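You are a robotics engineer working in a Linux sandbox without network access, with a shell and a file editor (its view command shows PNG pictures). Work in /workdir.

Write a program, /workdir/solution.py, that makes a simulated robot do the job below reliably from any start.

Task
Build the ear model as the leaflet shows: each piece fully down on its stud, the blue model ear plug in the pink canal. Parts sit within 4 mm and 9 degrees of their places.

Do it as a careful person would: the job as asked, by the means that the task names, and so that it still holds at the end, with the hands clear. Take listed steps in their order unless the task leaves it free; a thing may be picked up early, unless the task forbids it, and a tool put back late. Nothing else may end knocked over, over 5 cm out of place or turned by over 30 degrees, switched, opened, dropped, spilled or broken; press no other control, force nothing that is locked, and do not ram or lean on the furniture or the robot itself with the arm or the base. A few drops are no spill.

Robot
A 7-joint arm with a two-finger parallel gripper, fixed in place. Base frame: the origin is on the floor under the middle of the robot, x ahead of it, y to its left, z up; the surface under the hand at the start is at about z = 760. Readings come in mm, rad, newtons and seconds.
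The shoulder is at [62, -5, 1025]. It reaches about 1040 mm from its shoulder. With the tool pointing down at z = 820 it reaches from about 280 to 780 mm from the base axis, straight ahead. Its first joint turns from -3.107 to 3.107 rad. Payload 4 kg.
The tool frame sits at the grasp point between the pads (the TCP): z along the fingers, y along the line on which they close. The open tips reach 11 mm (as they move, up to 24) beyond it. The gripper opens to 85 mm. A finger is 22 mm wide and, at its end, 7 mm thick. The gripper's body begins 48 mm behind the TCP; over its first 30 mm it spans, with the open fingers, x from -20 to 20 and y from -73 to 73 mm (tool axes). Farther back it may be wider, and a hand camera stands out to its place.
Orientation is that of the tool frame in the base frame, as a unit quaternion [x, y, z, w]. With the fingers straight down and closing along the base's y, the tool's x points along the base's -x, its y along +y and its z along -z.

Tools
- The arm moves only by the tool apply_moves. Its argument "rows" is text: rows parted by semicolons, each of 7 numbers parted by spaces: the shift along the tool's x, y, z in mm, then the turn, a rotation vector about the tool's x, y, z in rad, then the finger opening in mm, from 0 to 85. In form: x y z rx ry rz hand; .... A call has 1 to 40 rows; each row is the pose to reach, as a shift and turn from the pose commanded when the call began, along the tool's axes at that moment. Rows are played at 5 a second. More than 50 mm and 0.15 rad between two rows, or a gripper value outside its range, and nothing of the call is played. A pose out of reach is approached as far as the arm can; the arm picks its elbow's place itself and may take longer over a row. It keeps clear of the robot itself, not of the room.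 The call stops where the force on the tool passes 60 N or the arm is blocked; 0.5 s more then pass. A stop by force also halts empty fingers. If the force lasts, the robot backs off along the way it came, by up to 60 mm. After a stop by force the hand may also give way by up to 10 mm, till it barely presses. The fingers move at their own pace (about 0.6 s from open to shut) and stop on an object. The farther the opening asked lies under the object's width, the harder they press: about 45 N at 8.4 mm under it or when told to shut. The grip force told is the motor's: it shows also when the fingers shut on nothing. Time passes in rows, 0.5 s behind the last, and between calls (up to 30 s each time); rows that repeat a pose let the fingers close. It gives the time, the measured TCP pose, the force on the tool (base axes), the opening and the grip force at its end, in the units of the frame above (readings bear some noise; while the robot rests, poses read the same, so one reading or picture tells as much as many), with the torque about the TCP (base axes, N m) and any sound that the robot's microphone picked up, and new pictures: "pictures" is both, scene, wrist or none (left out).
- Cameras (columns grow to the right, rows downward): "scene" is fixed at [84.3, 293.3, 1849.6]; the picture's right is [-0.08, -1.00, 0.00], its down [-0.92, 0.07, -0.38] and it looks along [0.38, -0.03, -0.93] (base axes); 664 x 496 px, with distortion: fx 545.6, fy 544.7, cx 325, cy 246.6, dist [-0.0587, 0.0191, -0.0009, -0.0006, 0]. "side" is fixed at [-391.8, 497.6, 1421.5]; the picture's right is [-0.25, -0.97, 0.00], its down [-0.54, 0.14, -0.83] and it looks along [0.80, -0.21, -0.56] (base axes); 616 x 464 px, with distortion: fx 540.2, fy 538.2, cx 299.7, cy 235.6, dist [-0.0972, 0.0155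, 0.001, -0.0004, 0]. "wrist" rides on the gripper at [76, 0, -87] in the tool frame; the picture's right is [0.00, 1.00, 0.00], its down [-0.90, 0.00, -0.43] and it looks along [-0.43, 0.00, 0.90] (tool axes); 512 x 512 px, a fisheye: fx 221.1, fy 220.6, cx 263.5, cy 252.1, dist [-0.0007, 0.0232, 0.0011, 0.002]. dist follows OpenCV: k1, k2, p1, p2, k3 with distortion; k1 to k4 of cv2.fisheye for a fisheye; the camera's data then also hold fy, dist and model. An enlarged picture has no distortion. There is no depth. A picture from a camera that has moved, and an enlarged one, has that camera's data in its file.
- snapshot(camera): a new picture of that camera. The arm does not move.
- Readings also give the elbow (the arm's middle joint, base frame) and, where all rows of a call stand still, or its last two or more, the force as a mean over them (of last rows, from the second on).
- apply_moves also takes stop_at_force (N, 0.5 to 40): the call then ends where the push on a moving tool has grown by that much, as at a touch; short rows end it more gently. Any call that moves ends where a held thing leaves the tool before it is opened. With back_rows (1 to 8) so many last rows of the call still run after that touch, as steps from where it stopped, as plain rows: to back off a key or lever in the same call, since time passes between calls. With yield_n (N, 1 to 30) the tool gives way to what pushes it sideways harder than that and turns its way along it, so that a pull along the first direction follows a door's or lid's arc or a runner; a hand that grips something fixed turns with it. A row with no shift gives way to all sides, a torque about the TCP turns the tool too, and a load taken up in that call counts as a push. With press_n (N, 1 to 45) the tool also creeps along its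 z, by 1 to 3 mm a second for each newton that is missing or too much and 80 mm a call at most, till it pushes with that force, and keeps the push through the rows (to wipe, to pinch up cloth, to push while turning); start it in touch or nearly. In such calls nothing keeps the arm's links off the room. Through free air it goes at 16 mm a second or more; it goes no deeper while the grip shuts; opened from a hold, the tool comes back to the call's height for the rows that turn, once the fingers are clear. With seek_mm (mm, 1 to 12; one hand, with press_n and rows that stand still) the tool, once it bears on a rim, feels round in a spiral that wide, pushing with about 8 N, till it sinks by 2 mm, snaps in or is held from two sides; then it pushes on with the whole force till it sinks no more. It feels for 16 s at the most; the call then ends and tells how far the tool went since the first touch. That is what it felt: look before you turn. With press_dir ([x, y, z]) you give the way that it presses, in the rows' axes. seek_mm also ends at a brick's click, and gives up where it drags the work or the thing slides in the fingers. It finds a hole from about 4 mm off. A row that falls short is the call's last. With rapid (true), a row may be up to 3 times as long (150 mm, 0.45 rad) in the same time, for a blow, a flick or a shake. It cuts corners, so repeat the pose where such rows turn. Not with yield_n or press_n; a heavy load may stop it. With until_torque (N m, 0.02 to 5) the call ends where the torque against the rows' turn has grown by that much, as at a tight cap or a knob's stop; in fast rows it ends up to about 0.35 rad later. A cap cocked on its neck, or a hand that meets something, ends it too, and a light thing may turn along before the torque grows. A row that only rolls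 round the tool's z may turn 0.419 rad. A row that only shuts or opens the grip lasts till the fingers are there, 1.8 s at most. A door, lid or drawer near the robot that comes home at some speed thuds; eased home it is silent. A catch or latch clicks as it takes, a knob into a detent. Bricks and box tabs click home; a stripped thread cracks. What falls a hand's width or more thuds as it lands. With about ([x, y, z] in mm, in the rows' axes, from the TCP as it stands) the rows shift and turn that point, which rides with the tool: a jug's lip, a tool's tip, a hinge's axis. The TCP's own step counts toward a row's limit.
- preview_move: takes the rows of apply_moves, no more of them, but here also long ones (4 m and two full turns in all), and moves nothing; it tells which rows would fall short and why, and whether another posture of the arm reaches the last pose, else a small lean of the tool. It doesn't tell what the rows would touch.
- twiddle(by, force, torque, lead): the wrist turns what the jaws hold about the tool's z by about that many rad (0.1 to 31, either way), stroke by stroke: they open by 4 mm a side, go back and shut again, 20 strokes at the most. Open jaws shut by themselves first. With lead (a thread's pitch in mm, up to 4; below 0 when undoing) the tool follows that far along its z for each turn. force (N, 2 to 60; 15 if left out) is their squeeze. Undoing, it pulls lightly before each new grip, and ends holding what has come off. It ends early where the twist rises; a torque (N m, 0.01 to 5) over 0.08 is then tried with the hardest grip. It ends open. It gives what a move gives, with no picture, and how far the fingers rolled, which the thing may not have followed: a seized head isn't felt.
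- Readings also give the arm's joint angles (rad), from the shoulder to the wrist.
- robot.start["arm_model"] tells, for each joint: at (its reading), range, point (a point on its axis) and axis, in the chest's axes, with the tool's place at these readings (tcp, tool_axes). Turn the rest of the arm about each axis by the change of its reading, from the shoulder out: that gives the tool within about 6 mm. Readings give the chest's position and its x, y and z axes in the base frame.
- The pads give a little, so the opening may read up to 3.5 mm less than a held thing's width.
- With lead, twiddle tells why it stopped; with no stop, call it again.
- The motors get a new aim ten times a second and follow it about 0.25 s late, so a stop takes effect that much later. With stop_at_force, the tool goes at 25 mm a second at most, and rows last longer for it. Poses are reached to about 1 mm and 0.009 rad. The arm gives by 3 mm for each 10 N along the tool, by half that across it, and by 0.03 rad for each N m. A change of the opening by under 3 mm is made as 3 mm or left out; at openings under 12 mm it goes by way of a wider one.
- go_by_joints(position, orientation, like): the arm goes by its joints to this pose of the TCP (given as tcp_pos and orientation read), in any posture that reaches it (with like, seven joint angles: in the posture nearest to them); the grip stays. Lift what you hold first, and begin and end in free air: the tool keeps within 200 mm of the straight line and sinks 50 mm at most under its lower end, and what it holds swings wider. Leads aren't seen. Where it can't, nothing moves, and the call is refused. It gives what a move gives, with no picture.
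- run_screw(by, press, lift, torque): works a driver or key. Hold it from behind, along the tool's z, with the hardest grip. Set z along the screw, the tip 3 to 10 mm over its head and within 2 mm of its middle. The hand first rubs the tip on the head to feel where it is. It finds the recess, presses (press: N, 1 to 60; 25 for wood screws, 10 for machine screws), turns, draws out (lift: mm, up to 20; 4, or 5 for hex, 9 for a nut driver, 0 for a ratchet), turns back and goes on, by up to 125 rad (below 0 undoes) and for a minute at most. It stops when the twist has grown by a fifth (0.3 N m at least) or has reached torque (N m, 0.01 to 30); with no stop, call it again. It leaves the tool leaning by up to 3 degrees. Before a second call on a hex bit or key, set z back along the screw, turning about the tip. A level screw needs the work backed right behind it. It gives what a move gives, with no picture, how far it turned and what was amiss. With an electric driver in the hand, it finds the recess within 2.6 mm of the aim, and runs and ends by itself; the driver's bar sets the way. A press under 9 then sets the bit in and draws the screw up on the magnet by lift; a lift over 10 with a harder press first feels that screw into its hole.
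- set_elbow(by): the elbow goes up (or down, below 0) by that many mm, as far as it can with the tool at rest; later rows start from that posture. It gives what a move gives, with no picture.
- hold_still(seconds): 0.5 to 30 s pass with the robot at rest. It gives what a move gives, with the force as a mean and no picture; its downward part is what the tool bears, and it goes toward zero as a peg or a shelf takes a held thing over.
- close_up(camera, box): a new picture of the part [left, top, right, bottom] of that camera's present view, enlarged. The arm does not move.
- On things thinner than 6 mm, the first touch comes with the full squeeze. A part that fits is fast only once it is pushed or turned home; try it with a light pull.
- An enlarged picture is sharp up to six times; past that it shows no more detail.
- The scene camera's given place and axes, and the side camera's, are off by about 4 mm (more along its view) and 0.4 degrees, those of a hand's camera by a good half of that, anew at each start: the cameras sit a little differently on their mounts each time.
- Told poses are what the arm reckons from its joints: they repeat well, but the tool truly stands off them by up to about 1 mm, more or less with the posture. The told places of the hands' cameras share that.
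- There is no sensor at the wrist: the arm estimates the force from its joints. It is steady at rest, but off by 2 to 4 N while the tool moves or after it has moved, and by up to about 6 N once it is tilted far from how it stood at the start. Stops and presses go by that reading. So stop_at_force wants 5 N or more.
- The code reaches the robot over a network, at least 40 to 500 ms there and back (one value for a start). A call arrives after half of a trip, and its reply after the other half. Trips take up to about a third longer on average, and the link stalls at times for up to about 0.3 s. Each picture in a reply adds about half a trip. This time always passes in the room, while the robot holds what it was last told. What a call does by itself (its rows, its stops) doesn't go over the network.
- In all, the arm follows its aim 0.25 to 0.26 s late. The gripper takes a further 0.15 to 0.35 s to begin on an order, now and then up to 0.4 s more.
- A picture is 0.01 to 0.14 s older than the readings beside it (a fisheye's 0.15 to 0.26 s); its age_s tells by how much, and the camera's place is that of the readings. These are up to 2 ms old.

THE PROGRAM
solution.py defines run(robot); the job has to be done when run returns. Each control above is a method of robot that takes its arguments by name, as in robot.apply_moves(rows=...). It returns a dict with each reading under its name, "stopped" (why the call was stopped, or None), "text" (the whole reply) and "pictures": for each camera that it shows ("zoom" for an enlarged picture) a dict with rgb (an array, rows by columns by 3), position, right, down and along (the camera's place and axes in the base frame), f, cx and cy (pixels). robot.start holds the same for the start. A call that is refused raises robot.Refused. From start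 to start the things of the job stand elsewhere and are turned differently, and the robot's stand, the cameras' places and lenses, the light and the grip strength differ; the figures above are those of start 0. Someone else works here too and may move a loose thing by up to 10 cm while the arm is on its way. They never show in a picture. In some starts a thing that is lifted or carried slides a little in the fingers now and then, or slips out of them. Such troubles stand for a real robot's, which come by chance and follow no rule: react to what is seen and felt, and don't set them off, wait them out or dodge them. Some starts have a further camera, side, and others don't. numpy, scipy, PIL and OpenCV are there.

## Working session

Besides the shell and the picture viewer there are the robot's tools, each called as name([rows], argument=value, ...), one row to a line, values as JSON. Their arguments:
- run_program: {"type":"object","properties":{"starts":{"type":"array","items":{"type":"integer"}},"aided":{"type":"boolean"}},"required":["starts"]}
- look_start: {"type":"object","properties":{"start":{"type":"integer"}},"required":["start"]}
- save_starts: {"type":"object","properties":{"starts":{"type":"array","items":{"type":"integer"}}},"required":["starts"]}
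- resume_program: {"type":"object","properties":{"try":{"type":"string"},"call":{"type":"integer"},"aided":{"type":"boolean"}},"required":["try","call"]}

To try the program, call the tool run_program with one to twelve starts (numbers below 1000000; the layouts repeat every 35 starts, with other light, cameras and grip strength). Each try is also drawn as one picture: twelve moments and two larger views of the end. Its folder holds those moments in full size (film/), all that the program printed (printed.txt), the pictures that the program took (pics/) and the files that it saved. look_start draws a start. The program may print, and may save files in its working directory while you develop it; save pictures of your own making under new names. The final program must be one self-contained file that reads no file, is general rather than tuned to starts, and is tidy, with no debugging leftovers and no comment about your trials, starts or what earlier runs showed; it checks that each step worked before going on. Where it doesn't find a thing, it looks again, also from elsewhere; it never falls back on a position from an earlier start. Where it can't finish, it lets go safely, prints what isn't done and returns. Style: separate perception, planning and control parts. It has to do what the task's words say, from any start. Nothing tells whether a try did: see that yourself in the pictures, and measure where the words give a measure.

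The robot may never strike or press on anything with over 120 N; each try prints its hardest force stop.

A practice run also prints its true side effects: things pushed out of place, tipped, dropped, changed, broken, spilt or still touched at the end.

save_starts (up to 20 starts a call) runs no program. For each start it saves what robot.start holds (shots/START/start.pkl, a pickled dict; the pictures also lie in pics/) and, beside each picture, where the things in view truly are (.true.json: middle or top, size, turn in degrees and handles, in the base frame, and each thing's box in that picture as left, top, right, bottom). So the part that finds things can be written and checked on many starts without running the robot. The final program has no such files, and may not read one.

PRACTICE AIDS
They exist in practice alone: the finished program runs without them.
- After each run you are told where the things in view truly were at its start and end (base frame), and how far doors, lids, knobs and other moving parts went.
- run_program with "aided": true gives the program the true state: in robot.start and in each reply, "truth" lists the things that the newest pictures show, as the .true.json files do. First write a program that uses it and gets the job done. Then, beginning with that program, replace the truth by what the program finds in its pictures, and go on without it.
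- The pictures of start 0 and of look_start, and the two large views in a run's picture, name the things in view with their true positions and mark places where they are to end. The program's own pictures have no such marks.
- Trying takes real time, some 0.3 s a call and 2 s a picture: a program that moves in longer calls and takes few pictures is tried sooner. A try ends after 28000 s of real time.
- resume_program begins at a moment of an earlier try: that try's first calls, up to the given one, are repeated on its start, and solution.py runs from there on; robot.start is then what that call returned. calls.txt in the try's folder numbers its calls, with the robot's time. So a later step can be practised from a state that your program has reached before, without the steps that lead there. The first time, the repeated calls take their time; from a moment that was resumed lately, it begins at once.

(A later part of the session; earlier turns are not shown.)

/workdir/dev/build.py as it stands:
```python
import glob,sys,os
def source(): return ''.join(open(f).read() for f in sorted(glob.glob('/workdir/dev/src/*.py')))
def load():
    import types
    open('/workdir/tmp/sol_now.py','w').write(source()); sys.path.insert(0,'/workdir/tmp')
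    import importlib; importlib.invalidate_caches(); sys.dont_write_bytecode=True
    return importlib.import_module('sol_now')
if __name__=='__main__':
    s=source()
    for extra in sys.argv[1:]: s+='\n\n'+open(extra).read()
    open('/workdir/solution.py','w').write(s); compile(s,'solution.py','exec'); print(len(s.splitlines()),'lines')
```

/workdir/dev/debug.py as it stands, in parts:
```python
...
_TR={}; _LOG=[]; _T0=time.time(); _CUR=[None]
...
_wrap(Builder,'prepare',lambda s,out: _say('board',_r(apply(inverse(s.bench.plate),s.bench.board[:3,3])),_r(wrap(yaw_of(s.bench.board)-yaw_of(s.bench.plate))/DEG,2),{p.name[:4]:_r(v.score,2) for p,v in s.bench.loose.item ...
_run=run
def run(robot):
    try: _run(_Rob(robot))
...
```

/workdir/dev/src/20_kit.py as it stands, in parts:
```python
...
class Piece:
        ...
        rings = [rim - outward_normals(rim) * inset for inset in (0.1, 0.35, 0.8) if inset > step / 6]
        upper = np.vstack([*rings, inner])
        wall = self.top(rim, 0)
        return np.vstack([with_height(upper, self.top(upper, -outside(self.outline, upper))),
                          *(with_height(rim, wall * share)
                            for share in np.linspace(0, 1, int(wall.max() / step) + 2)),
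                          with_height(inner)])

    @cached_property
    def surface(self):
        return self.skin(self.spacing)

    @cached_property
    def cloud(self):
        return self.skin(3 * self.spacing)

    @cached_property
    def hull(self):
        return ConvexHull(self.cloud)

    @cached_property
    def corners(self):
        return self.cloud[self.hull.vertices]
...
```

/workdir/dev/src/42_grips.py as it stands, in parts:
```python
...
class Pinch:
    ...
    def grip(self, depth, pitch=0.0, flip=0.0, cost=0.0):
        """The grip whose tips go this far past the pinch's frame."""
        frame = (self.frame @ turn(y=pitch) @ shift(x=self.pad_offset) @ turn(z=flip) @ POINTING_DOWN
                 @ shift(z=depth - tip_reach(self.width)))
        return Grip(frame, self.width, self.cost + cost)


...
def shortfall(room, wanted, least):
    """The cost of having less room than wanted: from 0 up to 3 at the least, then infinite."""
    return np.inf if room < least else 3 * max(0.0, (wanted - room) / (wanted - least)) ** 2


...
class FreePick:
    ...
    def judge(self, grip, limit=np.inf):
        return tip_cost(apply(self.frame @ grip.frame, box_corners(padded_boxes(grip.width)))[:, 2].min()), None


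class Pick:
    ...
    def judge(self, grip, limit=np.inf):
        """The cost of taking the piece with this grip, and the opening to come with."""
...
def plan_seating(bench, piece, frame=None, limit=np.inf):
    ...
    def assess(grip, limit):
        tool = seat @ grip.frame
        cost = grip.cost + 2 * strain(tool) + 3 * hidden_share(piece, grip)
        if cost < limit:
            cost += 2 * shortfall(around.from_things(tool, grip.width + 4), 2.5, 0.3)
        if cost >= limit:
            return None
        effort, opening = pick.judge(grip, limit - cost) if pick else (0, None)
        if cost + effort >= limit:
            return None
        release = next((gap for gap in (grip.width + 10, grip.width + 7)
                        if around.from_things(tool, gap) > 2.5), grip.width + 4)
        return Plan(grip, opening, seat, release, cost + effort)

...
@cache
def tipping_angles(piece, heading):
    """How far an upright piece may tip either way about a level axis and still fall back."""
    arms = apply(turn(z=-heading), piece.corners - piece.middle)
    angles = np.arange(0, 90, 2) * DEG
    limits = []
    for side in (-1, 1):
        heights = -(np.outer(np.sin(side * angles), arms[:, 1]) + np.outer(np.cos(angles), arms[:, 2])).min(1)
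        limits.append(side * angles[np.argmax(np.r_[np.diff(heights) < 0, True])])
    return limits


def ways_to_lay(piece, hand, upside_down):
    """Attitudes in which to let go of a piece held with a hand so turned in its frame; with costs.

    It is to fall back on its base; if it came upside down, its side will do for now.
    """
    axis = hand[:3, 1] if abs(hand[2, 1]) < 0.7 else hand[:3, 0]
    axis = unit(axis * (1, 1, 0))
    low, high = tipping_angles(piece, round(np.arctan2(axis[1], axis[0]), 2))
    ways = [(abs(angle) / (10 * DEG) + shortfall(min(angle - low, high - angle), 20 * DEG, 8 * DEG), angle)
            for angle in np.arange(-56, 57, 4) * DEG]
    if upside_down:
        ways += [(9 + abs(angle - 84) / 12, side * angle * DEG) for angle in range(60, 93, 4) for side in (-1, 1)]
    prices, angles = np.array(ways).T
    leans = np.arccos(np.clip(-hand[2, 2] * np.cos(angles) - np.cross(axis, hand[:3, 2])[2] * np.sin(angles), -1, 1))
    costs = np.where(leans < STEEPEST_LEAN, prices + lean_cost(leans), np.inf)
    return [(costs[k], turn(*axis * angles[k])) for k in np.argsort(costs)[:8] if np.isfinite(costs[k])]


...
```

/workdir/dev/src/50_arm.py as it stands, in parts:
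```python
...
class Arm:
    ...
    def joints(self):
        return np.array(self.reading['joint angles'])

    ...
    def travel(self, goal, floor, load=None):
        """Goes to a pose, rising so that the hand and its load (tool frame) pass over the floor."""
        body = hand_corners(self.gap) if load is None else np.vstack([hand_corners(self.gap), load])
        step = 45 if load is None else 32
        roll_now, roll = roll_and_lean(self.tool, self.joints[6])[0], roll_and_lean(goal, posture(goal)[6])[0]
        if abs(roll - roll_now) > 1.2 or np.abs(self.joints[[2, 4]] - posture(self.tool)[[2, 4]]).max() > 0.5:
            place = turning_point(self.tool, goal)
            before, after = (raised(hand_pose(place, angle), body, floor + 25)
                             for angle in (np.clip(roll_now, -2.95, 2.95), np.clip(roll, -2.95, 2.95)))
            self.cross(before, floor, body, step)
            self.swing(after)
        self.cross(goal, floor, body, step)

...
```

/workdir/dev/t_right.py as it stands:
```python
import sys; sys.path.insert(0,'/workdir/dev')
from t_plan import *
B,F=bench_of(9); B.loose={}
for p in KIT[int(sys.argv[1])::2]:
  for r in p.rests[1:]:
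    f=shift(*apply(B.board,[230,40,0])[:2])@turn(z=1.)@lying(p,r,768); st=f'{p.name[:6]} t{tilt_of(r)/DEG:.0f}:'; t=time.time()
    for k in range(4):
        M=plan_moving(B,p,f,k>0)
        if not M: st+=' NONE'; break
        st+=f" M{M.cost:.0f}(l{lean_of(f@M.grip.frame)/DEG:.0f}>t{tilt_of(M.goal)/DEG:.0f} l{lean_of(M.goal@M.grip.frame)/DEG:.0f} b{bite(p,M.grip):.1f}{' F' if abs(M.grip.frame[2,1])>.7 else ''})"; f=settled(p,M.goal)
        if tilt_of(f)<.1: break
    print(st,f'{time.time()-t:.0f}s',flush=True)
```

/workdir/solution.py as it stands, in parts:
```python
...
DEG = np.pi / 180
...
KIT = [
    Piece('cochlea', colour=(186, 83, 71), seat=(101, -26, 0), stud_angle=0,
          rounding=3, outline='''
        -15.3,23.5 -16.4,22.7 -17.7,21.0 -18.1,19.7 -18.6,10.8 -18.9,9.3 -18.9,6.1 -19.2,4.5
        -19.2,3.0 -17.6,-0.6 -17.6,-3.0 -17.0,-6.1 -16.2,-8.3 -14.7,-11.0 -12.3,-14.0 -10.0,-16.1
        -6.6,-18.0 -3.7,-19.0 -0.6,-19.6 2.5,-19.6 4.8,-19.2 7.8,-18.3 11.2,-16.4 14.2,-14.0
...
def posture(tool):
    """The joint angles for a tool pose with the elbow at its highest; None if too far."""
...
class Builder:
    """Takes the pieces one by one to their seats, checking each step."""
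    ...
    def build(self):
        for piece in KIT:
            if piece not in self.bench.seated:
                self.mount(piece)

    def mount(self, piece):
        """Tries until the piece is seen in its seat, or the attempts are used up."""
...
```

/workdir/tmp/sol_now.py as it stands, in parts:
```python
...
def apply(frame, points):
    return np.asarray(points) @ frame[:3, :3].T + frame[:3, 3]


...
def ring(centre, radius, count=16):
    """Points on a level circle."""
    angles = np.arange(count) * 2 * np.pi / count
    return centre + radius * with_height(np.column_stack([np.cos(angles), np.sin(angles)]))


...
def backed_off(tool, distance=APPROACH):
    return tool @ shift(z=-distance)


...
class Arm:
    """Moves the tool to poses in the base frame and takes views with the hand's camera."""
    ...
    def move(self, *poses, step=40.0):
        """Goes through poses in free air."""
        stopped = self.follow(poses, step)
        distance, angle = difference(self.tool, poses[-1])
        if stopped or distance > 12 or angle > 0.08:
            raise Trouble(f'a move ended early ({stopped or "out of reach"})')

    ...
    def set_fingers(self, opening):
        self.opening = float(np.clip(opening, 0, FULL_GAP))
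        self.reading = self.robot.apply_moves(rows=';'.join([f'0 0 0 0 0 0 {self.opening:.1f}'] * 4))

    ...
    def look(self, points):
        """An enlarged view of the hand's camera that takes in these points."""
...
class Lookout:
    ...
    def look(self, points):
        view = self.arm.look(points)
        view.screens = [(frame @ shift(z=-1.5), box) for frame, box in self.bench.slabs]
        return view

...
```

```bash
cd /workdir && python - <<'EOF'
p='/workdir/dev/src/42_grips.py'; s=open(p).read()
a=s.index('@cache\ndef tipping_angles'); b=s.index('def ways_to_lay')
s=s[:a]+'''def tipping_margins(piece, axis, angles):
    """How far a piece, tipped by each angle about a level axis, is from falling off its base."""
    edges = piece.footprint
    limits = np.arctan2(-edges @ (*piece.middle[:2], 1), piece.middle[2])
    tips = np.arctan(np.outer(np.tan(angles), edges[:, :2] @ (axis[1], -axis[0])))
    return (limits - tips).min(1)


'''+s[b:]
s=s.replace('''    low, high = tipping_angles(piece, round(np.arctan2(axis[1], axis[0]), 2))
    ways = [(abs(angle) / (10 * DEG) + shortfall(min(angle - low, high - angle), 20 * DEG, 8 * DEG), angle)
            for angle in np.arange(-56, 57, 4) * DEG]
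''','''    angles = np.arange(-56, 57, 4) * DEG
    ways = [(abs(angle) / (10 * DEG) + shortfall(margin, 20 * DEG, 7 * DEG), angle)
            for angle, margin in zip(angles, tipping_margins(piece, axis, angles))]
''')
s=s.replace('''        effort, opening = pick.judge(grip, limit - cost) if pick else (0, None)
''','''        effort, opening = pick.judge(grip, limit - cost) if pick else (0, None)
        if pick and np.isfinite(effort):
            effort += 0.1 * abs(posture(tool)[6] - posture(frame @ grip.frame)[6])
''')
open(p,'w').write(s)
p='/workdir/dev/src/20_kit.py'; s=open(p).read()
s=s.replace('''    @cached_property
    def middle(self):''','''    @cached_property
    def footprint(self):
        """The half planes of the outline's convex hull."""
        return ConvexHull(self.outline).equations

    @cached_property
    def middle(self):''')
open(p,'w').write(s)
p='/workdir/dev/src/50_arm.py'; s=open(p).read()
s=s.replace('''        if abs(roll - roll_now) > 1.2 or np.abs(self.joints[[2, 4]] - posture(self.tool)[[2, 4]]).max() > 0.5:
''','''        plain = posture(self.tool)
        swivel = 1.0 if plain is None else np.abs(self.joints - plain)[[2, 4]].max()
        if abs(roll - roll_now) > 1.2 or swivel > 0.5:
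''').replace("body, floor + 25)","body, floor + min(30 * swivel, 30))")
open(p,'w').write(s)
p='/workdir/dev/debug.py'; s=open(p).read()
s=s.replace("_run=run\n","""_MODE=open('/workdir/dev/mode.txt').read().strip() if False else 'MODE_HERE'
if _MODE=='awkward':
    def _build(self):
        for p in KIT:
            t=_TR.get(p.name)
            if t and (t['tilt']>25 or np.hypot(*t['centre'][:2])>850): self.mount(p)
    Builder.build=_build
_run=run
""").replace("open('/workdir/dev/mode.txt').read().strip() if False else ","")
open(p,'w').write(s)
p='/workdir/dev/build.py'; s=open(p).read()
s=s.replace("    open('/workdir/solution.py','w')","    s=s.replace('MODE_HERE',os.environ.get('MODE',''))\n    open('/workdir/solution.py','w')")
open(p,'w').write(s)
EOF
export OMP_NUM_THREADS=1; (timeout 570 python dev/t_right.py 0 > tmp/p0.txt 2>&1 &) ; sleep 1; timeout 565 python dev/t_right.py 1 > tmp/p1.txt 2>&1; while pgrep -f t_right.py >/dev/null; do sleep 1; done; cat tmp/p0.txt tmp/p1.txt | cut -c1-200 | grep -E 'NONE|hamm|thro|Error|coch.* t156'; MODE=awkward python dev/build.py dev/debug.py
```

```text
cochle t156: M11(l48>t48 l60 b9.4) 2s
throat t178: M17(l31>t92 l58 b8.7) M11(l13>t36 l54 b3.5 F) 4s
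throat t162: M19(l29>t92 l58 b7.5) M15(l16>t36 l54 b3.2 F) 4s
throat t132: M28(l40>t92 l58 b2.8) M13(l16>t36 l54 b3.2 F) 4s
throat t90: M10(l19>t32 l58 b3.9 F) 1s
throat t90: M11(l28>t32 l58 b3.9 F) 1s
hammer t156: M14(l26>t84 l48 b3.9) M14(l36>t20 l34 b1.0) 3s
hammer t130: M13(l13>t84 l36 b4.0) M14(l30>t28 l32 b1.1) 4s
hammer t153: M14(l28>t84 l42 b4.2) M15(l2>t28 l62 b1.8) 4s
hammer t90: M14(l24>t32 l58 b4.4 F) 2s
hammer t90: M14(l42>t16 l32 b1.0) 2s
hammer t174: M16(l26>t92 l58 b9.9) M13(l19>t36 l54 b4.6 F) 4s
2282 lines
```

run_program(starts=[6,19,25,28,33], aided=true)

```text
start 6: the program ran to its end; ended at 410 s after 176 calls; force stops 0; side effects: none; picture: runs/014_start6/film.png
truly, at the start (base frame, mm): ear model base middle [340.0, -120.0, 778.0], turned -90.0 degrees; outer ear middle [433.0, 100.0, 779.0], turned -84.0 degrees; wide canal piece middle [298.0, 111.0, 777.0], turned 80.0 degrees; narrow canal piece middle [252.0, -320.0, 777.0], turned -146.0 degrees; eardrum middle [468.0, -232.0, 776.0], turned -38.0 degrees; hammer bone middle [301.0, 275.0, 769.0], turned 163.0 degrees; anvil bone middle [338.0, -380.0, 777.0], turned 147.0 degrees; stirrup bone middle [497.0, 37.0, 776.0], turned -16.0 degrees; balance organ middle [509.0, -329.0, 778.0], turned -67.0 degrees; cochlea middle [482.0, -451.0, 780.0], turned -160.0 degrees; nerve middle [415.0, 254.0, 769.0], turned 140.0 degrees; throat tube middle [219.0, -412.0, 772.0], turned 123.0 degrees; model ear plug middle [544.0, 174.0, 770.0], turned -90.0 degrees; ear model leaflet middle [692.0, -45.0, 893.0], turned -98.0 degrees; walnut work board middle [380.0, -120.0, 764.0], turned -90.0 degrees
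truly, at the end (base frame, mm): ear model base middle [340.0, -120.0, 778.0], turned -90.0 degrees; outer ear middle [433.0, 100.0, 779.0], turned -84.0 degrees; wide canal piece middle [298.0, 111.0, 777.0], turned 80.0 degrees; narrow canal piece middle [252.0, -320.0, 777.0], turned -146.0 degrees; eardrum middle [468.0, -232.0, 776.0], turned -38.0 degrees; hammer bone middle [301.0, 275.0, 769.0], turned 163.0 degrees; anvil bone middle [338.0, -380.0, 777.0], turned 147.0 degrees; stirrup bone middle [497.0, 37.0, 776.0], turned -16.0 degrees; balance organ middle [509.0, -329.0, 778.0], turned -67.0 degrees; cochlea middle [482.0, -451.0, 780.0], turned -160.0 degrees; nerve middle [415.0, 254.0, 769.0], turned 140.0 degrees; throat tube middle [292.0, -173.0, 791.0], turned -90.0 degrees; model ear plug middle [340.0, -52.0, 791.0], turned -92.0 degrees; walnut work board middle [380.0, -120.0, 764.0], turned -90.0 degrees; ear model leaflet middle [692.0, -45.0, 893.0], turned -98.0 degrees
truly, parts that move: right mouse button slides from 0 (shut) to 1 (open) mm: -0 at the start, -0 to -0 on the way, -0 at the end; mouse wheel turns from 0 (shut) to 360 (open) degrees: -0 at the start, -0 to -0 on the way, -0 at the end
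1.6, -1.1, -2.8] [0.15, 0.09, -0.14] 0.8
   . board [-0.3, 41.4, -14.0] 0.26 {'nerv': 0.83, 'hamm': 0.94, 'wide': 0.97, 'oute': 0.85, 'stir': 0.88, 'mode': 0.84, 'bala': 0.74, 'anvi': 0.83, 'eard': 0.96, 'coch': 0.89, 'thro': 0.94, 'narr': 0.73}
   . #53 L1 locate throat tube 0.90 at [228.0, -409.0, 767.0] tilt 33 sight [0.9, 0.82, 0.88] | truth d[0.1, -0.4, 0.8] tilt 33/32 dyaw -0.6
   . #58 L2 confirm [0.95] d[-0.3, 0.2, 0.0] r[0.0, 0.0, -0.1] | truth d[-0.2, -0.1, 0.8] tilt 33/32 dyaw -0.7
   . #64 take w 15.4 gap 16.1 open 26 lean 36 cost 20.1 goal tilt 0 t=106
   . #68 feel left [1.0, -0.1, 6.2] F [-0.5, 2.3, 1.9] stopped in row 10: the force on the tool
throat tube: laid on the board for a better grip
   . #79 L3 locate throat tube 0.94 at [411.0, -377.0, 768.0] tilt 0 sight [0.81, 0.84, 0.86] | truth d[0.3, -0.3, 0.4] tilt 0/0 dyaw 0.2
   . #82 L4 confirm [0.97] d[0.1, -0.0, 0.2] r[-0.0, 0.0, -0.2] | truth d[0.4, -0.3, 0.6] tilt 0/0 dyaw -0.0
   . #88 take w 16.1 gap 16.5 open 32 lean 0 cost 4.0 goal tilt 0 t=140
   . #89 L5 hand [0.94] d[0.1, 0.1, 0.1] r[0.0, 0.0, 0.5] 
   . #93 L6 hand [0.84] d[-0.4, -0.1, 0.4] r[-0.0, -0.4, 0.7] 
   . L7 plate 0.77 n344 d[0.4, -0.1, -0.0] r[-0.0, 0.0, -0.0]
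   . #100 feel left [-0.4, -0.2, 4.8] F [-0.7, 1.6, 0.4] stopped in row 5: the force on the tool 
   . #109 L8 seated [0.91, 0.92] d[-0.7, -0.1, -0.1] r[0.9, 0.2, 0.3] 
throat tube: seated
   . #119 L9 locate model ear plug 0.73 at [535.0, 173.0, 770.0] tilt 92 sight [0.77, 0.67, 0.82] | truth d[-0.2, 0.4, 0.5] tilt 92/93 dyaw 0.5
   . #122 L10 confirm [0.76] d[-0.1, -0.1, 0.1] r[-0.0, 0.0, -0.5] | truth d[-0.2, 0.3, 0.6] tilt 92/93 dyaw 0.0
   . #127 take w 48.2 gap 48.0 open 64 lean 7 cost 9.9 goal tilt 36 t=201
   . #131 feel left [-0.2, -0.1, 5.1] F [-0.1, 3.7, 0.1] stopped in row 10: the force on the tool
model ear plug: laid on the board for a better grip
   . #144 L11 locate model ear plug 0.87 at [275.0, -410.0, 768.0] tilt 0 sight [0.72, 0.78, 0.77] | truth d[0.6, 0.2, -0.4] tilt 0/0 dyaw -0.2
   . #147 L12 confirm [0.87] d[-0.4, -0.0, 0.2] r[-0.0, 0.0, 0.2] | truth d[0.3, 0.2, -0.2] tilt 0/0 dyaw 0.0
   . #153 take w 48.4 gap 48.4 open 64 lean 0 cost 2.3 goal tilt 0 t=235
   . #154 L13 hand [0.9] d[-0.1, -0.2, -0.2] r[0.1, 0.2, -0.7] 
   . #158 L14 hand [0.86] d[-0.5, 0.1, 0.1] r[0.1, -0.4, 0.2] 
   . L15 plate 0.77 n573 d[0.1, 0.0, 0.0] r[0.0, -0.0, -0.0]
   . #176 L16 seated [0.49, 0.42] d[0.4, -0.1, -0.2] r[0.2, 0.3, -2.0] 
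model ear plug: seated

start 19: the program ran to its end; ended at 185 s after 96 calls; force stops 0; side effects: none; picture: runs/014_start19/film.png
truly, at the start (base frame, mm): ear model base middle [390.0, -70.0, 778.0], turned -90.0 degrees; outer ear middle [568.0, 100.0, 779.0], turned 167.0 degrees; wide canal piece middle [368.0, 148.0, 777.0], turned 0.0 degrees; narrow canal piece middle [434.0, -322.0, 777.0], turned 96.0 degrees; eardrum middle [567.0, -123.0, 776.0], turned -78.0 degrees; hammer bone middle [584.0, 281.0, 767.0], turned -155.0 degrees; anvil bone middle [326.0, -378.0, 777.0], turned -171.0 degrees; stirrup bone middle [524.0, -228.0, 776.0], turned -157.0 degrees; balance organ middle [606.0, -266.0, 775.0], turned 119.0 degrees; cochlea middle [319.0, -478.0, 772.0], turned -106.0 degrees; nerve middle [523.0, 334.0, 769.0], turned 16.0 degrees; throat tube middle [287.0, -291.0, 777.0], turned -122.0 degrees; model ear plug middle [376.0, 227.0, 777.0], turned -177.0 degrees; walnut work board middle [430.0, -70.0, 764.0], turned -90.0 degrees; camera swivel arm middle [606.0, -635.0, 1143.0], turned to -0.0 degrees (shut -90.0, open 90.0); pocket camera middle [600.0, -651.0, 1094.0], turned -112.0 degrees
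truly, at the end (base frame, mm): ear model base middle [390.0, -70.0, 778.0], turned -90.0 degrees; outer ear middle [568.0, 100.0, 779.0], turned 167.0 degrees; wide canal piece middle [368.0, 148.0, 777.0], turned 0.0 degrees; narrow canal piece middle [434.0, -322.0, 777.0], turned 96.0 degrees; eardrum middle [567.0, -123.0, 776.0], turned -78.0 degrees; hammer bone middle [412.0, -84.0, 791.0], turned -91.0 degrees; anvil bone middle [326.0, -378.0, 777.0], turned -171.0 degrees; stirrup bone middle [524.0, -228.0, 776.0], turned -157.0 degrees; balance organ middle [606.0, -266.0, 775.0], turned 119.0 degrees; cochlea middle [319.0, -478.0, 772.0], turned -106.0 degrees; nerve middle [523.0, 334.0, 769.0], turned 16.0 degrees; throat tube middle [287.0, -291.0, 777.0], turned -122.0 degrees; model ear plug middle [376.0, 227.0, 777.0], turned -177.0 degrees; walnut work board middle [430.0, -70.0, 764.0], turned -90.0 degrees; ear model leaflet middle [772.0, -6.0, 893.0], turned -91.0 degrees
truly, parts that move: camera swivel arm turns from -90 (shut) to 90 (open) degrees: -0 at the start, -0 to -0 on the way, -0 at the end; right mouse button slides from 0 (shut) to 1 (open) mm: -0 at the start, -0 to -0 on the way, -0 at the end
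   . plate [389.94, -69.97, 782.09] -90.01 tilt 0.06 [390.0, -70.0, 778.0] -90.0 mount [0.3, -0.2, 4.5] [-0.05, 0.05, -0.1] 0.81
   . board [-0.3, 40.2, -14.0] -0.13 {'nerv': 0.83, 'hamm': 0.97, 'wide': 0.92, 'mode': 0.85, 'oute': 0.91, 'eard': 0.93, 'bala': 0.9, 'stir': 0.94, 'narr': 0.86, 'coch': 0.94, 'thro': 0.78, 'anvi': 0.89}
   . #47 L1 locate hammer bone 0.69 at [573.0, 272.0, 769.0] tilt 93 sight [0.97, 0.99, 0.92] | truth d[0.0, 0.1, 0.4] tilt 93/94 dyaw -7.8
   . #50 L2 confirm [0.74] d[0.1, -0.1, 0.1] r[0.0, -0.0, -0.2] | truth d[0.2, -0.1, 0.6] tilt 93/94 dyaw -8.1
   . #53 take w 45.1 gap 45.2 open 61 lean 3 cost 15.9 goal tilt 36 t=86
   . #55 feel left [-0.4, -0.6, 4.7] F [1.7, -1.0, 1.7] stopped in row 11: the force on the tool
hammer bone: laid on the board for a better grip
   . #68 L3 locate hammer bone 0.92 at [520.0, -184.0, 768.0] tilt 0 sight [0.96, 0.97, 0.92] | truth d[-0.3, 0.2, 0.3] tilt 0/0 dyaw -0.5
   . #71 L4 confirm [0.95] d[-0.1, 0.1, -0.0] r[-0.0, 0.0, 0.1] | truth d[-0.4, 0.4, 0.3] tilt 0/0 dyaw -0.3
   . #75 take w 45.8 gap 45.6 open 62 lean 0 cost 2.7 goal tilt 0 t=110
   . #76 L5 hand [0.92] d[0.1, 0.1, 0.0] r[-0.0, -0.1, -0.0] 
   . #80 L6 hand [0.56] d[-0.1, 0.1, 0.2] r[0.0, -0.4, -0.9] 
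   . L7 plate 0.79 n790 d[0.2, -0.1, 0.1] r[-0.0, 0.0, 0.0]
   . #89 feel left [0.1, -0.4, 5.3] F [-1.3, 0.3, 0.7] stopped in row 4: the force on the tool 
   . #96 L8 seated [0.83, 0.86] d[-0.3, 0.1, -0.2] r[0.6, -0.6, -0.2] 
hammer bone: seated

start 25: the program ran to its end; ended at 462 s after 238 calls; force stops 0; side effects: none; picture: runs/014_start25/film.png
truly, at the start (base frame, mm): ear model base middle [390.0, -270.0, 778.0], turned -90.0 degrees; outer ear middle [483.0, -50.0, 779.0], turned -84.0 degrees; wide canal piece middle [368.0, -52.0, 777.0], turned 0.0 degrees; narrow canal piece middle [418.0, -662.0, 769.0], turned -68.0 degrees; eardrum middle [264.0, -190.0, 766.0], turned -96.0 degrees; hammer bone middle [316.0, 52.0, 777.0], turned -66.0 degrees; anvil bone middle [313.0, -499.0, 777.0], turned -133.0 degrees; stirrup bone middle [563.0, -380.0, 776.0], turned -76.0 degrees; balance organ middle [568.0, -682.0, 770.0], turned -116.0 degrees; cochlea middle [331.0, -670.0, 772.0], turned -111.0 degrees; nerve middle [587.0, 135.0, 769.0], turned -9.0 degrees; throat tube middle [419.0, -556.0, 777.0], turned -174.0 degrees; model ear plug middle [597.0, 60.0, 774.0], turned -137.0 degrees; walnut work board middle [430.0, -270.0, 764.0], turned -90.0 degrees
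truly, at the end (base frame, mm): ear model base middle [390.0, -270.0, 778.0], turned -90.0 degrees; outer ear middle [483.0, -50.0, 779.0], turned -84.0 degrees; wide canal piece middle [368.0, -52.0, 777.0], turned 0.0 degrees; narrow canal piece middle [418.0, -662.0, 769.0], turned -68.0 degrees; eardrum middle [392.0, -270.0, 790.0], turned -90.0 degrees; hammer bone middle [316.0, 52.0, 777.0], turned -66.0 degrees; anvil bone middle [313.0, -499.0, 777.0], turned -133.0 degrees; stirrup bone middle [563.0, -380.0, 776.0], turned -76.0 degrees; balance organ middle [426.0, -362.0, 792.0], turned -90.0 degrees; cochlea middle [331.0, -670.0, 772.0], turned -111.0 degrees; nerve middle [587.0, 135.0, 769.0], turned -9.0 degrees; throat tube middle [419.0, -556.0, 777.0], turned -174.0 degrees; model ear plug middle [597.0, 60.0, 774.0], turned -137.0 degrees; walnut work board middle [430.0, -270.0, 764.0], turned -90.0 degrees; ear model leaflet middle [780.0, -140.0, 893.0], turned -88.0 degrees; demonstration ear block middle [565.0, 234.0, 781.0], turned -90.0 degrees
truly, parts that move: right mouse button slides from 0 (shut) to 1 (open) mm: -0 at the start, -0 to -0 on the way, -0 at the end; mouse wheel turns from 0 (shut) to 360 (open) degrees: -0 at the start, -0 to -0 on the way, -0 at the end; left mouse button slides from 0 (shut) to 1 (open) mm: -0 at the start, -0 to -0 on the way, -0 at the end; ear plug case lid turns from 0 (shut) to 170 (open) degrees: 26 at the start, 26 to 26 on the way, 26 at the end
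.73 n234 d[0.1, 0.4, 0.4] r[0.0, 0.0, 0.1]
   . #99 feel left [-0.6, 0.1, 4.1] F [0.3, 0.2, 1.9] stopped in row 5: the force on the tool 
   . #108 L8 seated [0.89, 0.85] d[0.6, 0.4, -1.6] r[0.7, -0.1, 0.2] 
balance organ: seated
   . #116 L9 locate eardrum 0.85 at [272.0, -188.0, 768.0] tilt 96 sight [0.9, 0.98, 0.98] | truth d[-0.1, 0.9, 0.4] tilt 96/99 dyaw 6.2
   . #119 L10 confirm [0.94] d[0.6, 0.5, 0.2] r[-0.0, -0.0, 0.7] | truth d[0.5, 1.3, 0.7] tilt 96/99 dyaw 6.9
   . #127 take w 47.5 gap 85.2 open 63 lean 31 cost 14.4 goal tilt 24 t=165
eardrum: the fingers did not close on it as planned
   . #141 L11 locate eardrum 0.87 at [276.0, -184.0, 768.0] tilt 97 sight [0.93, 0.99, 0.98] | truth d[-0.0, 1.0, 0.1] tilt 97/99 dyaw 3.6
   . #146 L12 confirm [0.9] d[0.3, 0.1, 0.1] r[-0.0, 0.0, 0.2] | truth d[0.3, 1.1, 0.2] tilt 97/99 dyaw 3.7
   . #152 take w 47.5 gap 47.2 open 63 lean 6 cost 4.1 goal tilt 97 t=201
   . #154 feel left [0.8, -0.1, 4.6] F [-1.8, -0.4, 1.7] stopped in row 11: the force on the tool
eardrum: laid on the board for a better grip
   . #165 L13 locate eardrum 0.89 at [532.0, -161.0, 776.0] tilt 102 sight [0.94, 0.96, 0.89] | truth d[-1.1, 0.7, -0.1] tilt 102/99 dyaw -5.2
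   . #170 L14 confirm [0.9] d[1.1, -0.3, 0.1] r[-0.0, 0.0, -0.3] | truth d[0.0, 0.4, -0.0] tilt 102/99 dyaw -5.5
   . #176 take w 47.5 gap 47.2 open 63 lean 60 cost 11.3 goal tilt 20 t=234
   . #178 feel left [-0.1, 0.1, 5.5] F [0.1, -0.4, 1.1] stopped in row 11: the force on the tool
eardrum: laid on the board for a better grip
   . #191 L15 locate eardrum 0.94 at [532.0, -180.0, 768.0] tilt 0 sight [0.92, 0.91, 0.86] | truth d[-1.0, 0.2, 0.2] tilt 0/0 dyaw 0.4
   . #194 L16 confirm [0.02] d[-0.1, -0.2, 0.0] r[0.0, -0.0, 0.1] | truth d[10.0, -59.0, 0.2] tilt 0/0 dyaw 0.5
   . #194 take w 13.9 gap 30.4 open 30 lean 0 cost 1.8 goal tilt 0 t=253
eardrum: it no longer lies where it did
   . #206 L17 locate eardrum 0.91 at [521.0, -122.0, 767.0] tilt 0 sight [0.97, 0.92, 0.98] | truth d[-0.8, -0.4, -0.9] tilt 0/0 dyaw -0.2
   . #211 L18 confirm [0.98] d[0.0, 0.0, 0.0] r[-0.0, 0.0, 0.0] | truth d[-0.8, -0.4, -0.9] tilt 0/0 dyaw -0.2
   . #217 take w 13.9 gap 14.0 open 30 lean 0 cost 1.8 goal tilt 0 t=272
   . #218 L19 hand [0.9] d[-0.3, 0.5, -0.0] r[0.2, -0.2, 0.0] 
   . #222 L20 hand [0.9] d[-0.1, -0.0, 0.2] r[0.1, 0.2, -0.1] 
   . L21 plate 0.87 n647 d[0.2, 0.4, 0.4] r[0.0, 0.0, 0.1]
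   . #238 L22 seated [0.81, 0.94] d[0.3, -0.1, 0.2] r[-0.7, -0.5, 0.2] 
eardrum: seated

start 28: the program ran to its end; ended at 333 s after 164 calls; force stops 0; side effects: none; picture: runs/014_start28/film.png
truly, at the start (base frame, mm): ear model base middle [338.0, -222.0, 778.0], turned -90.0 degrees; outer ear middle [484.0, -88.0, 779.0], turned 157.0 degrees; wide canal piece middle [318.0, 12.0, 777.0], turned -88.0 degrees; narrow canal piece middle [388.0, -579.0, 769.0], turned 157.0 degrees; eardrum middle [503.0, -367.0, 776.0], turned 35.0 degrees; hammer bone middle [270.0, 123.0, 767.0], turned -153.0 degrees; anvil bone middle [275.0, -426.0, 777.0], turned 117.0 degrees; stirrup bone middle [482.0, -239.0, 776.0], turned 157.0 degrees; balance organ middle [535.0, -461.0, 777.0], turned -119.0 degrees; cochlea middle [467.0, -613.0, 772.0], turned -179.0 degrees; nerve middle [520.0, 195.0, 769.0], turned 12.0 degrees; throat tube middle [302.0, -539.0, 777.0], turned -11.0 degrees; model ear plug middle [416.0, 119.0, 776.0], turned 78.0 degrees
truly, at the end (base frame, mm): ear model base middle [338.0, -222.0, 778.0], turned -90.0 degrees; outer ear middle [484.0, -88.0, 779.0], turned 157.0 degrees; wide canal piece middle [318.0, 12.0, 777.0], turned -88.0 degrees; narrow canal piece middle [388.0, -579.0, 769.0], turned 157.0 degrees; eardrum middle [503.0, -367.0, 776.0], turned 35.0 degrees; hammer bone middle [361.0, -236.0, 791.0], turned -90.0 degrees; anvil bone middle [275.0, -426.0, 777.0], turned 117.0 degrees; stirrup bone middle [490.0, -236.0, 776.0], turned 157.0 degrees; balance organ middle [535.0, -461.0, 777.0], turned -119.0 degrees; cochlea middle [467.0, -613.0, 772.0], turned -179.0 degrees; nerve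 middle [520.0, 195.0, 769.0], turned 12.0 degrees; throat tube middle [302.0, -539.0, 777.0], turned -11.0 degrees; model ear plug middle [416.0, 119.0, 776.0], turned 78.0 degrees; walnut work board middle [378.0, -222.0, 764.0], turned -90.0 degrees; ear model leaflet middle [702.0, -135.0, 893.0], turned -93.0 degrees; demonstration ear block middle [515.0, 284.0, 781.0], turned -90.0 degrees
truly, parts that move: right mouse button slides from 0 (shut) to 1 (open) mm: -0 at the start, -0 to -0 on the way, -0 at the end; mouse wheel turns from 0 (shut) to 360 (open) degrees: -0 at the start, -0 to -0 on the way, -0 at the end; ear plug case lid turns from 0 (shut) to 170 (open) degrees: 26 at the start, 26 to 26 on the way, 26 at the end
m': 0.93, 'wide': 0.94, 'mode': 0.86, 'nerv': 0.89, 'stir': 0.92, 'oute': 0.91, 'bala': 0.9, 'anvi': 0.79, 'eard': 0.92, 'coch': 0.96, 'narr': 0.95, 'thro': 0.84}
   . #55 L1 locate hammer bone 0.67 at [259.0, 114.0, 768.0] tilt 88 sight [0.82, 0.07, 0.92] | truth d[0.1, 1.0, 0.3] tilt 88/94 dyaw -32.5
   . #60 L2 confirm [0.67] d[-0.1, -0.9, 0.0] r[0.0, -0.0, -0.1] | truth d[-0.0, 0.1, 0.3] tilt 88/94 dyaw -32.6
   . #66 take w 45.7 gap 45.6 open 62 lean 8 cost 9.8 goal tilt 88 t=98
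   . #70 feel left [-0.4, 0.5, 4.3] F [1.1, 2.1, 1.0] stopped in row 11: the force on the tool
hammer bone: laid on the board for a better grip
   . #81 L3 locate hammer bone 0.71 at [342.0, -442.0, 776.0] tilt 90 sight [0.95, 0.92, 0.86] | truth d[1.0, 0.7, 0.4] tilt 90/94 dyaw -26.3
   . #86 L4 confirm [0.82] d[0.1, -0.1, 0.0] r[-0.0, -0.0, 0.9] | truth d[1.0, 0.8, 0.4] tilt 90/94 dyaw -25.4
   . #92 take w 18.3 gap 17.6 open 34 lean 26 cost 12.0 goal tilt 32 t=130
   . #94 feel left [0.6, 0.3, 7.9] F [-1.1, 0.5, 3.8] stopped in row 10: the force on the tool
hammer bone: laid on the board for a better grip
   . #105 L5 locate hammer bone 0.76 at [489.0, -252.0, 778.0] tilt 91 sight [0.97, 0.98, 0.98] | truth d[0.4, 0.4, 0.4] tilt 91/92 dyaw 6.5
   . #108 L6 confirm [0.95] d[0.2, 0.2, 0.1] r[0.0, -0.0, -1.4] | truth d[0.2, 0.4, 0.5] tilt 91/92 dyaw 5.1
   . #114 take w 20.6 gap 16.8 open 37 lean 32 cost 19.1 goal tilt 0 t=158
   . #118 feel left [0.9, -0.4, 5.1] F [0.5, 1.2, -0.9] stopped in row 11: the force on the tool
hammer bone: laid on the board for a better grip
   . #133 L7 locate hammer bone 0.83 at [346.0, -490.0, 767.0] tilt 0 sight [0.87, 0.94, 0.87] | truth d[0.5, 0.0, -0.6] tilt 0/0 dyaw -0.0
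   . #136 L8 confirm [0.95] d[-0.5, 0.2, 0.1] r[0.0, -0.0, 0.1] | truth d[-0.0, 0.3, -0.5] tilt 0/0 dyaw 0.1
   . #142 take w 17.9 gap 17.6 open 34 lean 0 cost 2.5 goal tilt 0 t=183
   . #143 L9 hand [0.92] d[0.3, 0.1, -0.2] r[0.0, -0.3, -0.3] 
   . #147 L10 hand [0.52] d[-1.5, 0.0, 0.0] r[-0.1, -0.4, -0.2] 
   . L11 plate 0.83 n800 d[-0.1, -0.4, 0.1] r[-0.0, -0.0, 0.0]
   . #151 feel left [-0.2, -0.0, 9.9] F [0.3, 1.7, 0.6] stopped in row 3: the force on the tool 
   . #153 L12 hand [0.5] d[-0.1, -0.0, 0.0] r[-0.2, -0.5, -0.0] 
   . L13 plate 0.83 n785 d[0.0, -0.3, 0.1] r[-0.0, -0.0, 0.0]
   . #157 feel left [-0.1, 0.2, 4.8] F [1.5, 0.4, 0.8] stopped in row 5: the force on the tool 
   . #164 L14 seated [0.73, 0.88] d[0.2, 0.2, -0.7] r[1.0, -0.2, 0.1] 
hammer bone: seated

start 33: the program ran to its end; ended at 471 s after 209 calls; force stops 0; side effects: none; picture: runs/014_start33/film.png
truly, at the start (base frame, mm): ear model base middle [413.0, 223.0, 778.0], turned -45.0 degrees; outer ear middle [453.0, 431.0, 779.0], turned 164.0 degrees; wide canal piece middle [243.0, 362.0, 777.0], turned 45.0 degrees; narrow canal piece middle [508.0, 36.0, 777.0], turned -139.0 degrees; eardrum middle [553.0, 334.0, 776.0], turned -94.0 degrees; hammer bone middle [299.0, 524.0, 777.0], turned 14.0 degrees; anvil bone middle [562.0, -12.0, 777.0], turned -168.0 degrees; stirrup bone middle [383.0, 64.0, 768.0], turned 103.0 degrees; balance organ middle [642.0, 141.0, 778.0], turned -170.0 degrees; cochlea middle [720.0, 204.0, 777.0], turned -170.0 degrees; nerve middle [153.0, 504.0, 769.0], turned -43.0 degrees; throat tube middle [678.0, -32.0, 769.0], turned 114.0 degrees; model ear plug middle [364.0, 608.0, 769.0], turned 143.0 degrees; walnut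 work board middle [441.0, 251.0, 764.0], turned -45.0 degrees; table tripod middle [939.0, -19.0, 942.0], turned -45.0 degrees; pocket camera middle [955.0, -36.0, 1094.0], turned -67.0 degrees
truly, at the end (base frame, mm): ear model base middle [413.0, 224.0, 778.0], turned -45.0 degrees; outer ear middle [452.0, 431.0, 779.0], turned 164.0 degrees; wide canal piece middle [243.0, 362.0, 777.0], turned 45.0 degrees; narrow canal piece middle [508.0, 36.0, 777.0], turned -139.0 degrees; eardrum middle [553.0, 334.0, 776.0], turned -94.0 degrees; hammer bone middle [299.0, 524.0, 777.0], turned 14.0 degrees; anvil bone middle [562.0, -12.0, 777.0], turned -168.0 degrees; stirrup bone middle [457.0, 190.0, 790.0], turned -45.0 degrees; balance organ middle [642.0, 141.0, 778.0], turned -170.0 degrees; cochlea middle [720.0, 204.0, 777.0], turned -170.0 degrees; nerve middle [153.0, 504.0, 769.0], turned -43.0 degrees; throat tube middle [678.0, -32.0, 769.0], turned 114.0 degrees; model ear plug middle [364.0, 608.0, 769.0], turned 143.0 degrees; walnut work board middle [441.0, 251.0, 764.0], turned -45.0 degrees
truly, parts that move: right mouse button slides from 0 (shut) to 1 (open) mm: -0 at the start, -0 to -0 on the way, -0 at the end; camera swivel arm turns from -90 (shut) to 90 (open) degrees: -0 at the start, -0 to -0 on the way, -0 at the end; left mouse button slides from 0 (shut) to 1 (open) mm: -0 at the start, -0 to -0 on the way, -0 at the end
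] tilt 179/180 dyaw -0.6
   . #82 L4 confirm [0.96] d[-0.5, 0.6, -0.0] r[0.0, -0.0, -0.9] | truth d[-1.7, 1.0, 0.3] tilt 179/180 dyaw -1.5
   . #88 take w 27.1 gap 26.8 open 43 lean 37 cost 14.1 goal tilt 92 t=120
   . #92 feel left [0.3, 0.2, 5.3] F [-1.0, 1.4, -0.4] stopped in row 11: the force on the tool
stirrup bone: laid on the board for a better grip
   . #103 L5 locate stirrup bone 0.95 at [584.0, 62.0, 776.0] tilt 89 sight [0.79, 0.66, 0.73] | truth d[-1.0, -0.0, 0.9] tilt 89/90 dyaw 0.1
   . #108 L6 confirm [0.95] d[0.7, -0.3, 0.0] r[0.0, -0.0, 1.5] | truth d[-0.1, -0.4, 0.9] tilt 89/90 dyaw 1.6
   . #114 take w 16.2 gap 16.1 open 32 lean 24 cost 12.2 goal tilt 40 t=156
   . #116 feel left [0.1, 0.1, 5.1] F [0.2, -1.0, -0.1] stopped in row 11: the force on the tool
stirrup bone: laid on the board for a better grip
   . #127 L7 locate stirrup bone 0.96 at [572.0, 46.0, 785.0] tilt 178 sight [0.61, 0.72, 0.69] | truth d[-0.8, 0.2, 0.6] tilt 178/180 dyaw -0.5
   . #132 L8 confirm [0.94] d[0.6, 1.4, -0.3] r[0.0, -0.0, 0.6] | truth d[-0.2, 1.6, 0.2] tilt 178/180 dyaw 0.1
   . #138 take w 27.1 gap 26.8 open 43 lean 44 cost 13.9 goal tilt 88 t=186
   . #142 feel left [-0.1, 0.0, 5.4] F [-1.5, 0.1, 0.4] stopped in row 11: the force on the tool
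stirrup bone: laid on the board for a better grip
   . #153 L9 locate stirrup bone 0.92 at [600.0, 64.0, 779.0] tilt 95 sight [0.77, 0.9, 0.82] | truth d[-1.4, -0.1, 0.3] tilt 95/94 dyaw 0.6
   . #156 L10 confirm [0.93] d[0.1, 0.3, 0.0] r[-0.0, 0.0, -0.0] | truth d[-1.3, 0.2, 0.3] tilt 95/94 dyaw 0.5
   . #162 take w 30.3 gap 24.0 open 46 lean 2 cost 12.0 goal tilt 36 t=217
   . #164 feel left [-0.2, -0.2, 6.6] F [-0.1, -0.2, 0.3] stopped in row 10: the force on the tool
stirrup bone: laid on the board for a better grip
   . #177 L11 locate stirrup bone 0.97 at [579.0, 261.0, 768.0] tilt 0 sight [0.71, 0.74, 0.74] | truth d[-0.7, -0.5, 0.3] tilt 0/0 dyaw 0.4
   . #182 L12 confirm [0.99] d[0.1, -0.1, -0.0] r[0.0, 0.0, -0.2] | truth d[-0.6, -0.6, 0.3] tilt 0/0 dyaw 0.3
   . #188 take w 27.1 gap 26.8 open 43 lean 0 cost 1.4 goal tilt 0 t=245
   . #189 L13 hand [0.98] d[-0.3, 0.2, 0.1] r[-0.0, -0.4, -0.4] 
   . #193 L14 hand [0.98] d[-0.3, 0.0, 0.1] r[0.0, -0.3, -0.2] 
   . L15 plate 0.85 n627 d[-0.5, 0.3, 0.1] r[-0.0, -0.0, 0.2]
   . #202 feel left [-0.1, -0.1, 4.9] F [-1.8, -0.1, -1.1] stopped in row 5: the force on the tool 
   . #209 L16 seated [0.89, 0.96] d[0.0, 0.5, -0.1] r[0.3, -1.7, 0.5] 
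stirrup bone: seated
```

```bash
cd /workdir && sed -n '112,122p' runs/014_start33/calls.txt | cut -c1-200; sed -n '92,99p' runs/014_start28/calls.txt | cut -c1-160; cat > tmp/x.py <<'EOF'
def run(robot):
    arm=Arm(robot); arm.opening=4; ims=[]
    def shot():
        ims.append(arm.look(ring(apply(arm.tool,[0,0,28]),45)).rgb[...,::-1])
    shot(); arm.set_fingers(21.2); shot()
    for k in range(4): arm.move(backed_off(arm.tool,9.5),step=10); shot()
    arm.set_fingers(85); shot()
    cv2.imwrite('m.png',np.hstack([cv2.resize(i,(220,220)) for i in ims]))
EOF
python dev/build.py tmp/x.py
```

```text
112 266.2 s apply_moves
113 268.3 s apply_moves
114 270.3 s apply_moves
115 273.9 s apply_moves
116 276.9 s apply_moves
117 279.0 s apply_moves
118 281.0 s apply_moves
119 283.4 s apply_moves
120 286.8 s apply_moves
121 287.1 s close_up
122 289.5 s apply_moves
92 212.7 s apply_moves
93 216.2 s apply_moves
94 218.8 s apply_moves
95 220.6 s apply_moves
96 222.3 s apply_moves
97 224.5 s apply_moves
98 228.6 s apply_moves
99 228.7 s close_up
2215 lines
```

resume_program(try="014_start33", call=116)

```text
start 33: the program crashed; ended at 277 s after 0 calls; force stops 0; side effects: ear stirrup is still touched; picture: runs/015_start33/film.png
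truly, at the start (base frame, mm): ear model base middle [413.0, 223.0, 778.0], turned -45.0 degrees; outer ear middle [453.0, 431.0, 779.0], turned 164.0 degrees; wide canal piece middle [243.0, 362.0, 777.0], turned 45.0 degrees; narrow canal piece middle [508.0, 36.0, 777.0], turned -139.0 degrees; eardrum middle [553.0, 334.0, 776.0], turned -94.0 degrees; hammer bone middle [299.0, 524.0, 777.0], turned 14.0 degrees; anvil bone middle [562.0, -12.0, 777.0], turned -168.0 degrees; stirrup bone middle [383.0, 64.0, 768.0], turned 103.0 degrees; balance organ middle [642.0, 141.0, 778.0], turned -170.0 degrees; cochlea middle [720.0, 204.0, 777.0], turned -170.0 degrees; nerve middle [153.0, 504.0, 769.0], turned -43.0 degrees; throat tube middle [678.0, -32.0, 769.0], turned 114.0 degrees; model ear plug middle [364.0, 608.0, 769.0], turned 143.0 degrees; walnut work board middle [441.0, 251.0, 764.0], turned -45.0 degrees; table tripod middle [939.0, -19.0, 942.0], turned -45.0 degrees; pocket camera middle [955.0, -36.0, 1094.0], turned -67.0 degrees
truly, at the end (base frame, mm): ear model base middle [413.0, 224.0, 778.0], turned -45.0 degrees; outer ear middle [452.0, 431.0, 779.0], turned 164.0 degrees; wide canal piece middle [243.0, 362.0, 777.0], turned 45.0 degrees; narrow canal piece middle [508.0, 36.0, 777.0], turned -139.0 degrees; eardrum middle [553.0, 334.0, 776.0], turned -94.0 degrees; hammer bone middle [299.0, 524.0, 777.0], turned 14.0 degrees; anvil bone middle [562.0, -12.0, 777.0], turned -168.0 degrees; stirrup bone middle [565.0, 73.0, 782.0], turned 31.0 degrees; balance organ middle [642.0, 141.0, 778.0], turned -170.0 degrees; cochlea middle [720.0, 204.0, 777.0], turned -170.0 degrees; nerve middle [153.0, 504.0, 769.0], turned -43.0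 degrees; throat tube middle [678.0, -32.0, 769.0], turned 114.0 degrees; model ear plug middle [364.0, 608.0, 769.0], turned 143.0 degrees; walnut work board middle [441.0, 251.0, 764.0], turned -45.0 degrees; right mouse button middle [921.0, 208.0, 785.0], slid to -0.0 (shut 0.0, open 1.0); computer mouse middle [937.0, 229.0, 777.0], turned -96.0 degrees
truly, parts that move: right mouse button slides from 0 (shut) to 1 (open) mm: -0 at the start, -0 to -0 on the way, -0 at the end; camera swivel arm turns from -90 (shut) to 90 (open) degrees: -0 at the start, -0 to -0 on the way, -0 at the end; left mouse button slides from 0 (shut) to 1 (open) mm: -0 at the start, -0 to -0 on the way, -0 at the end
Traceback (most recent call last):
  File "solution.py", line 2209, in run
    arm=Arm(robot); arm.opening=4; ims=[]
  File "solution.py", line 1753, in __init__
    self.lens = robot.start['pictures']['wrist']
                ~~~~~~~~~~~~~~~~~~~~~~~^^^^^^^^^
KeyError: 'wrist'
```

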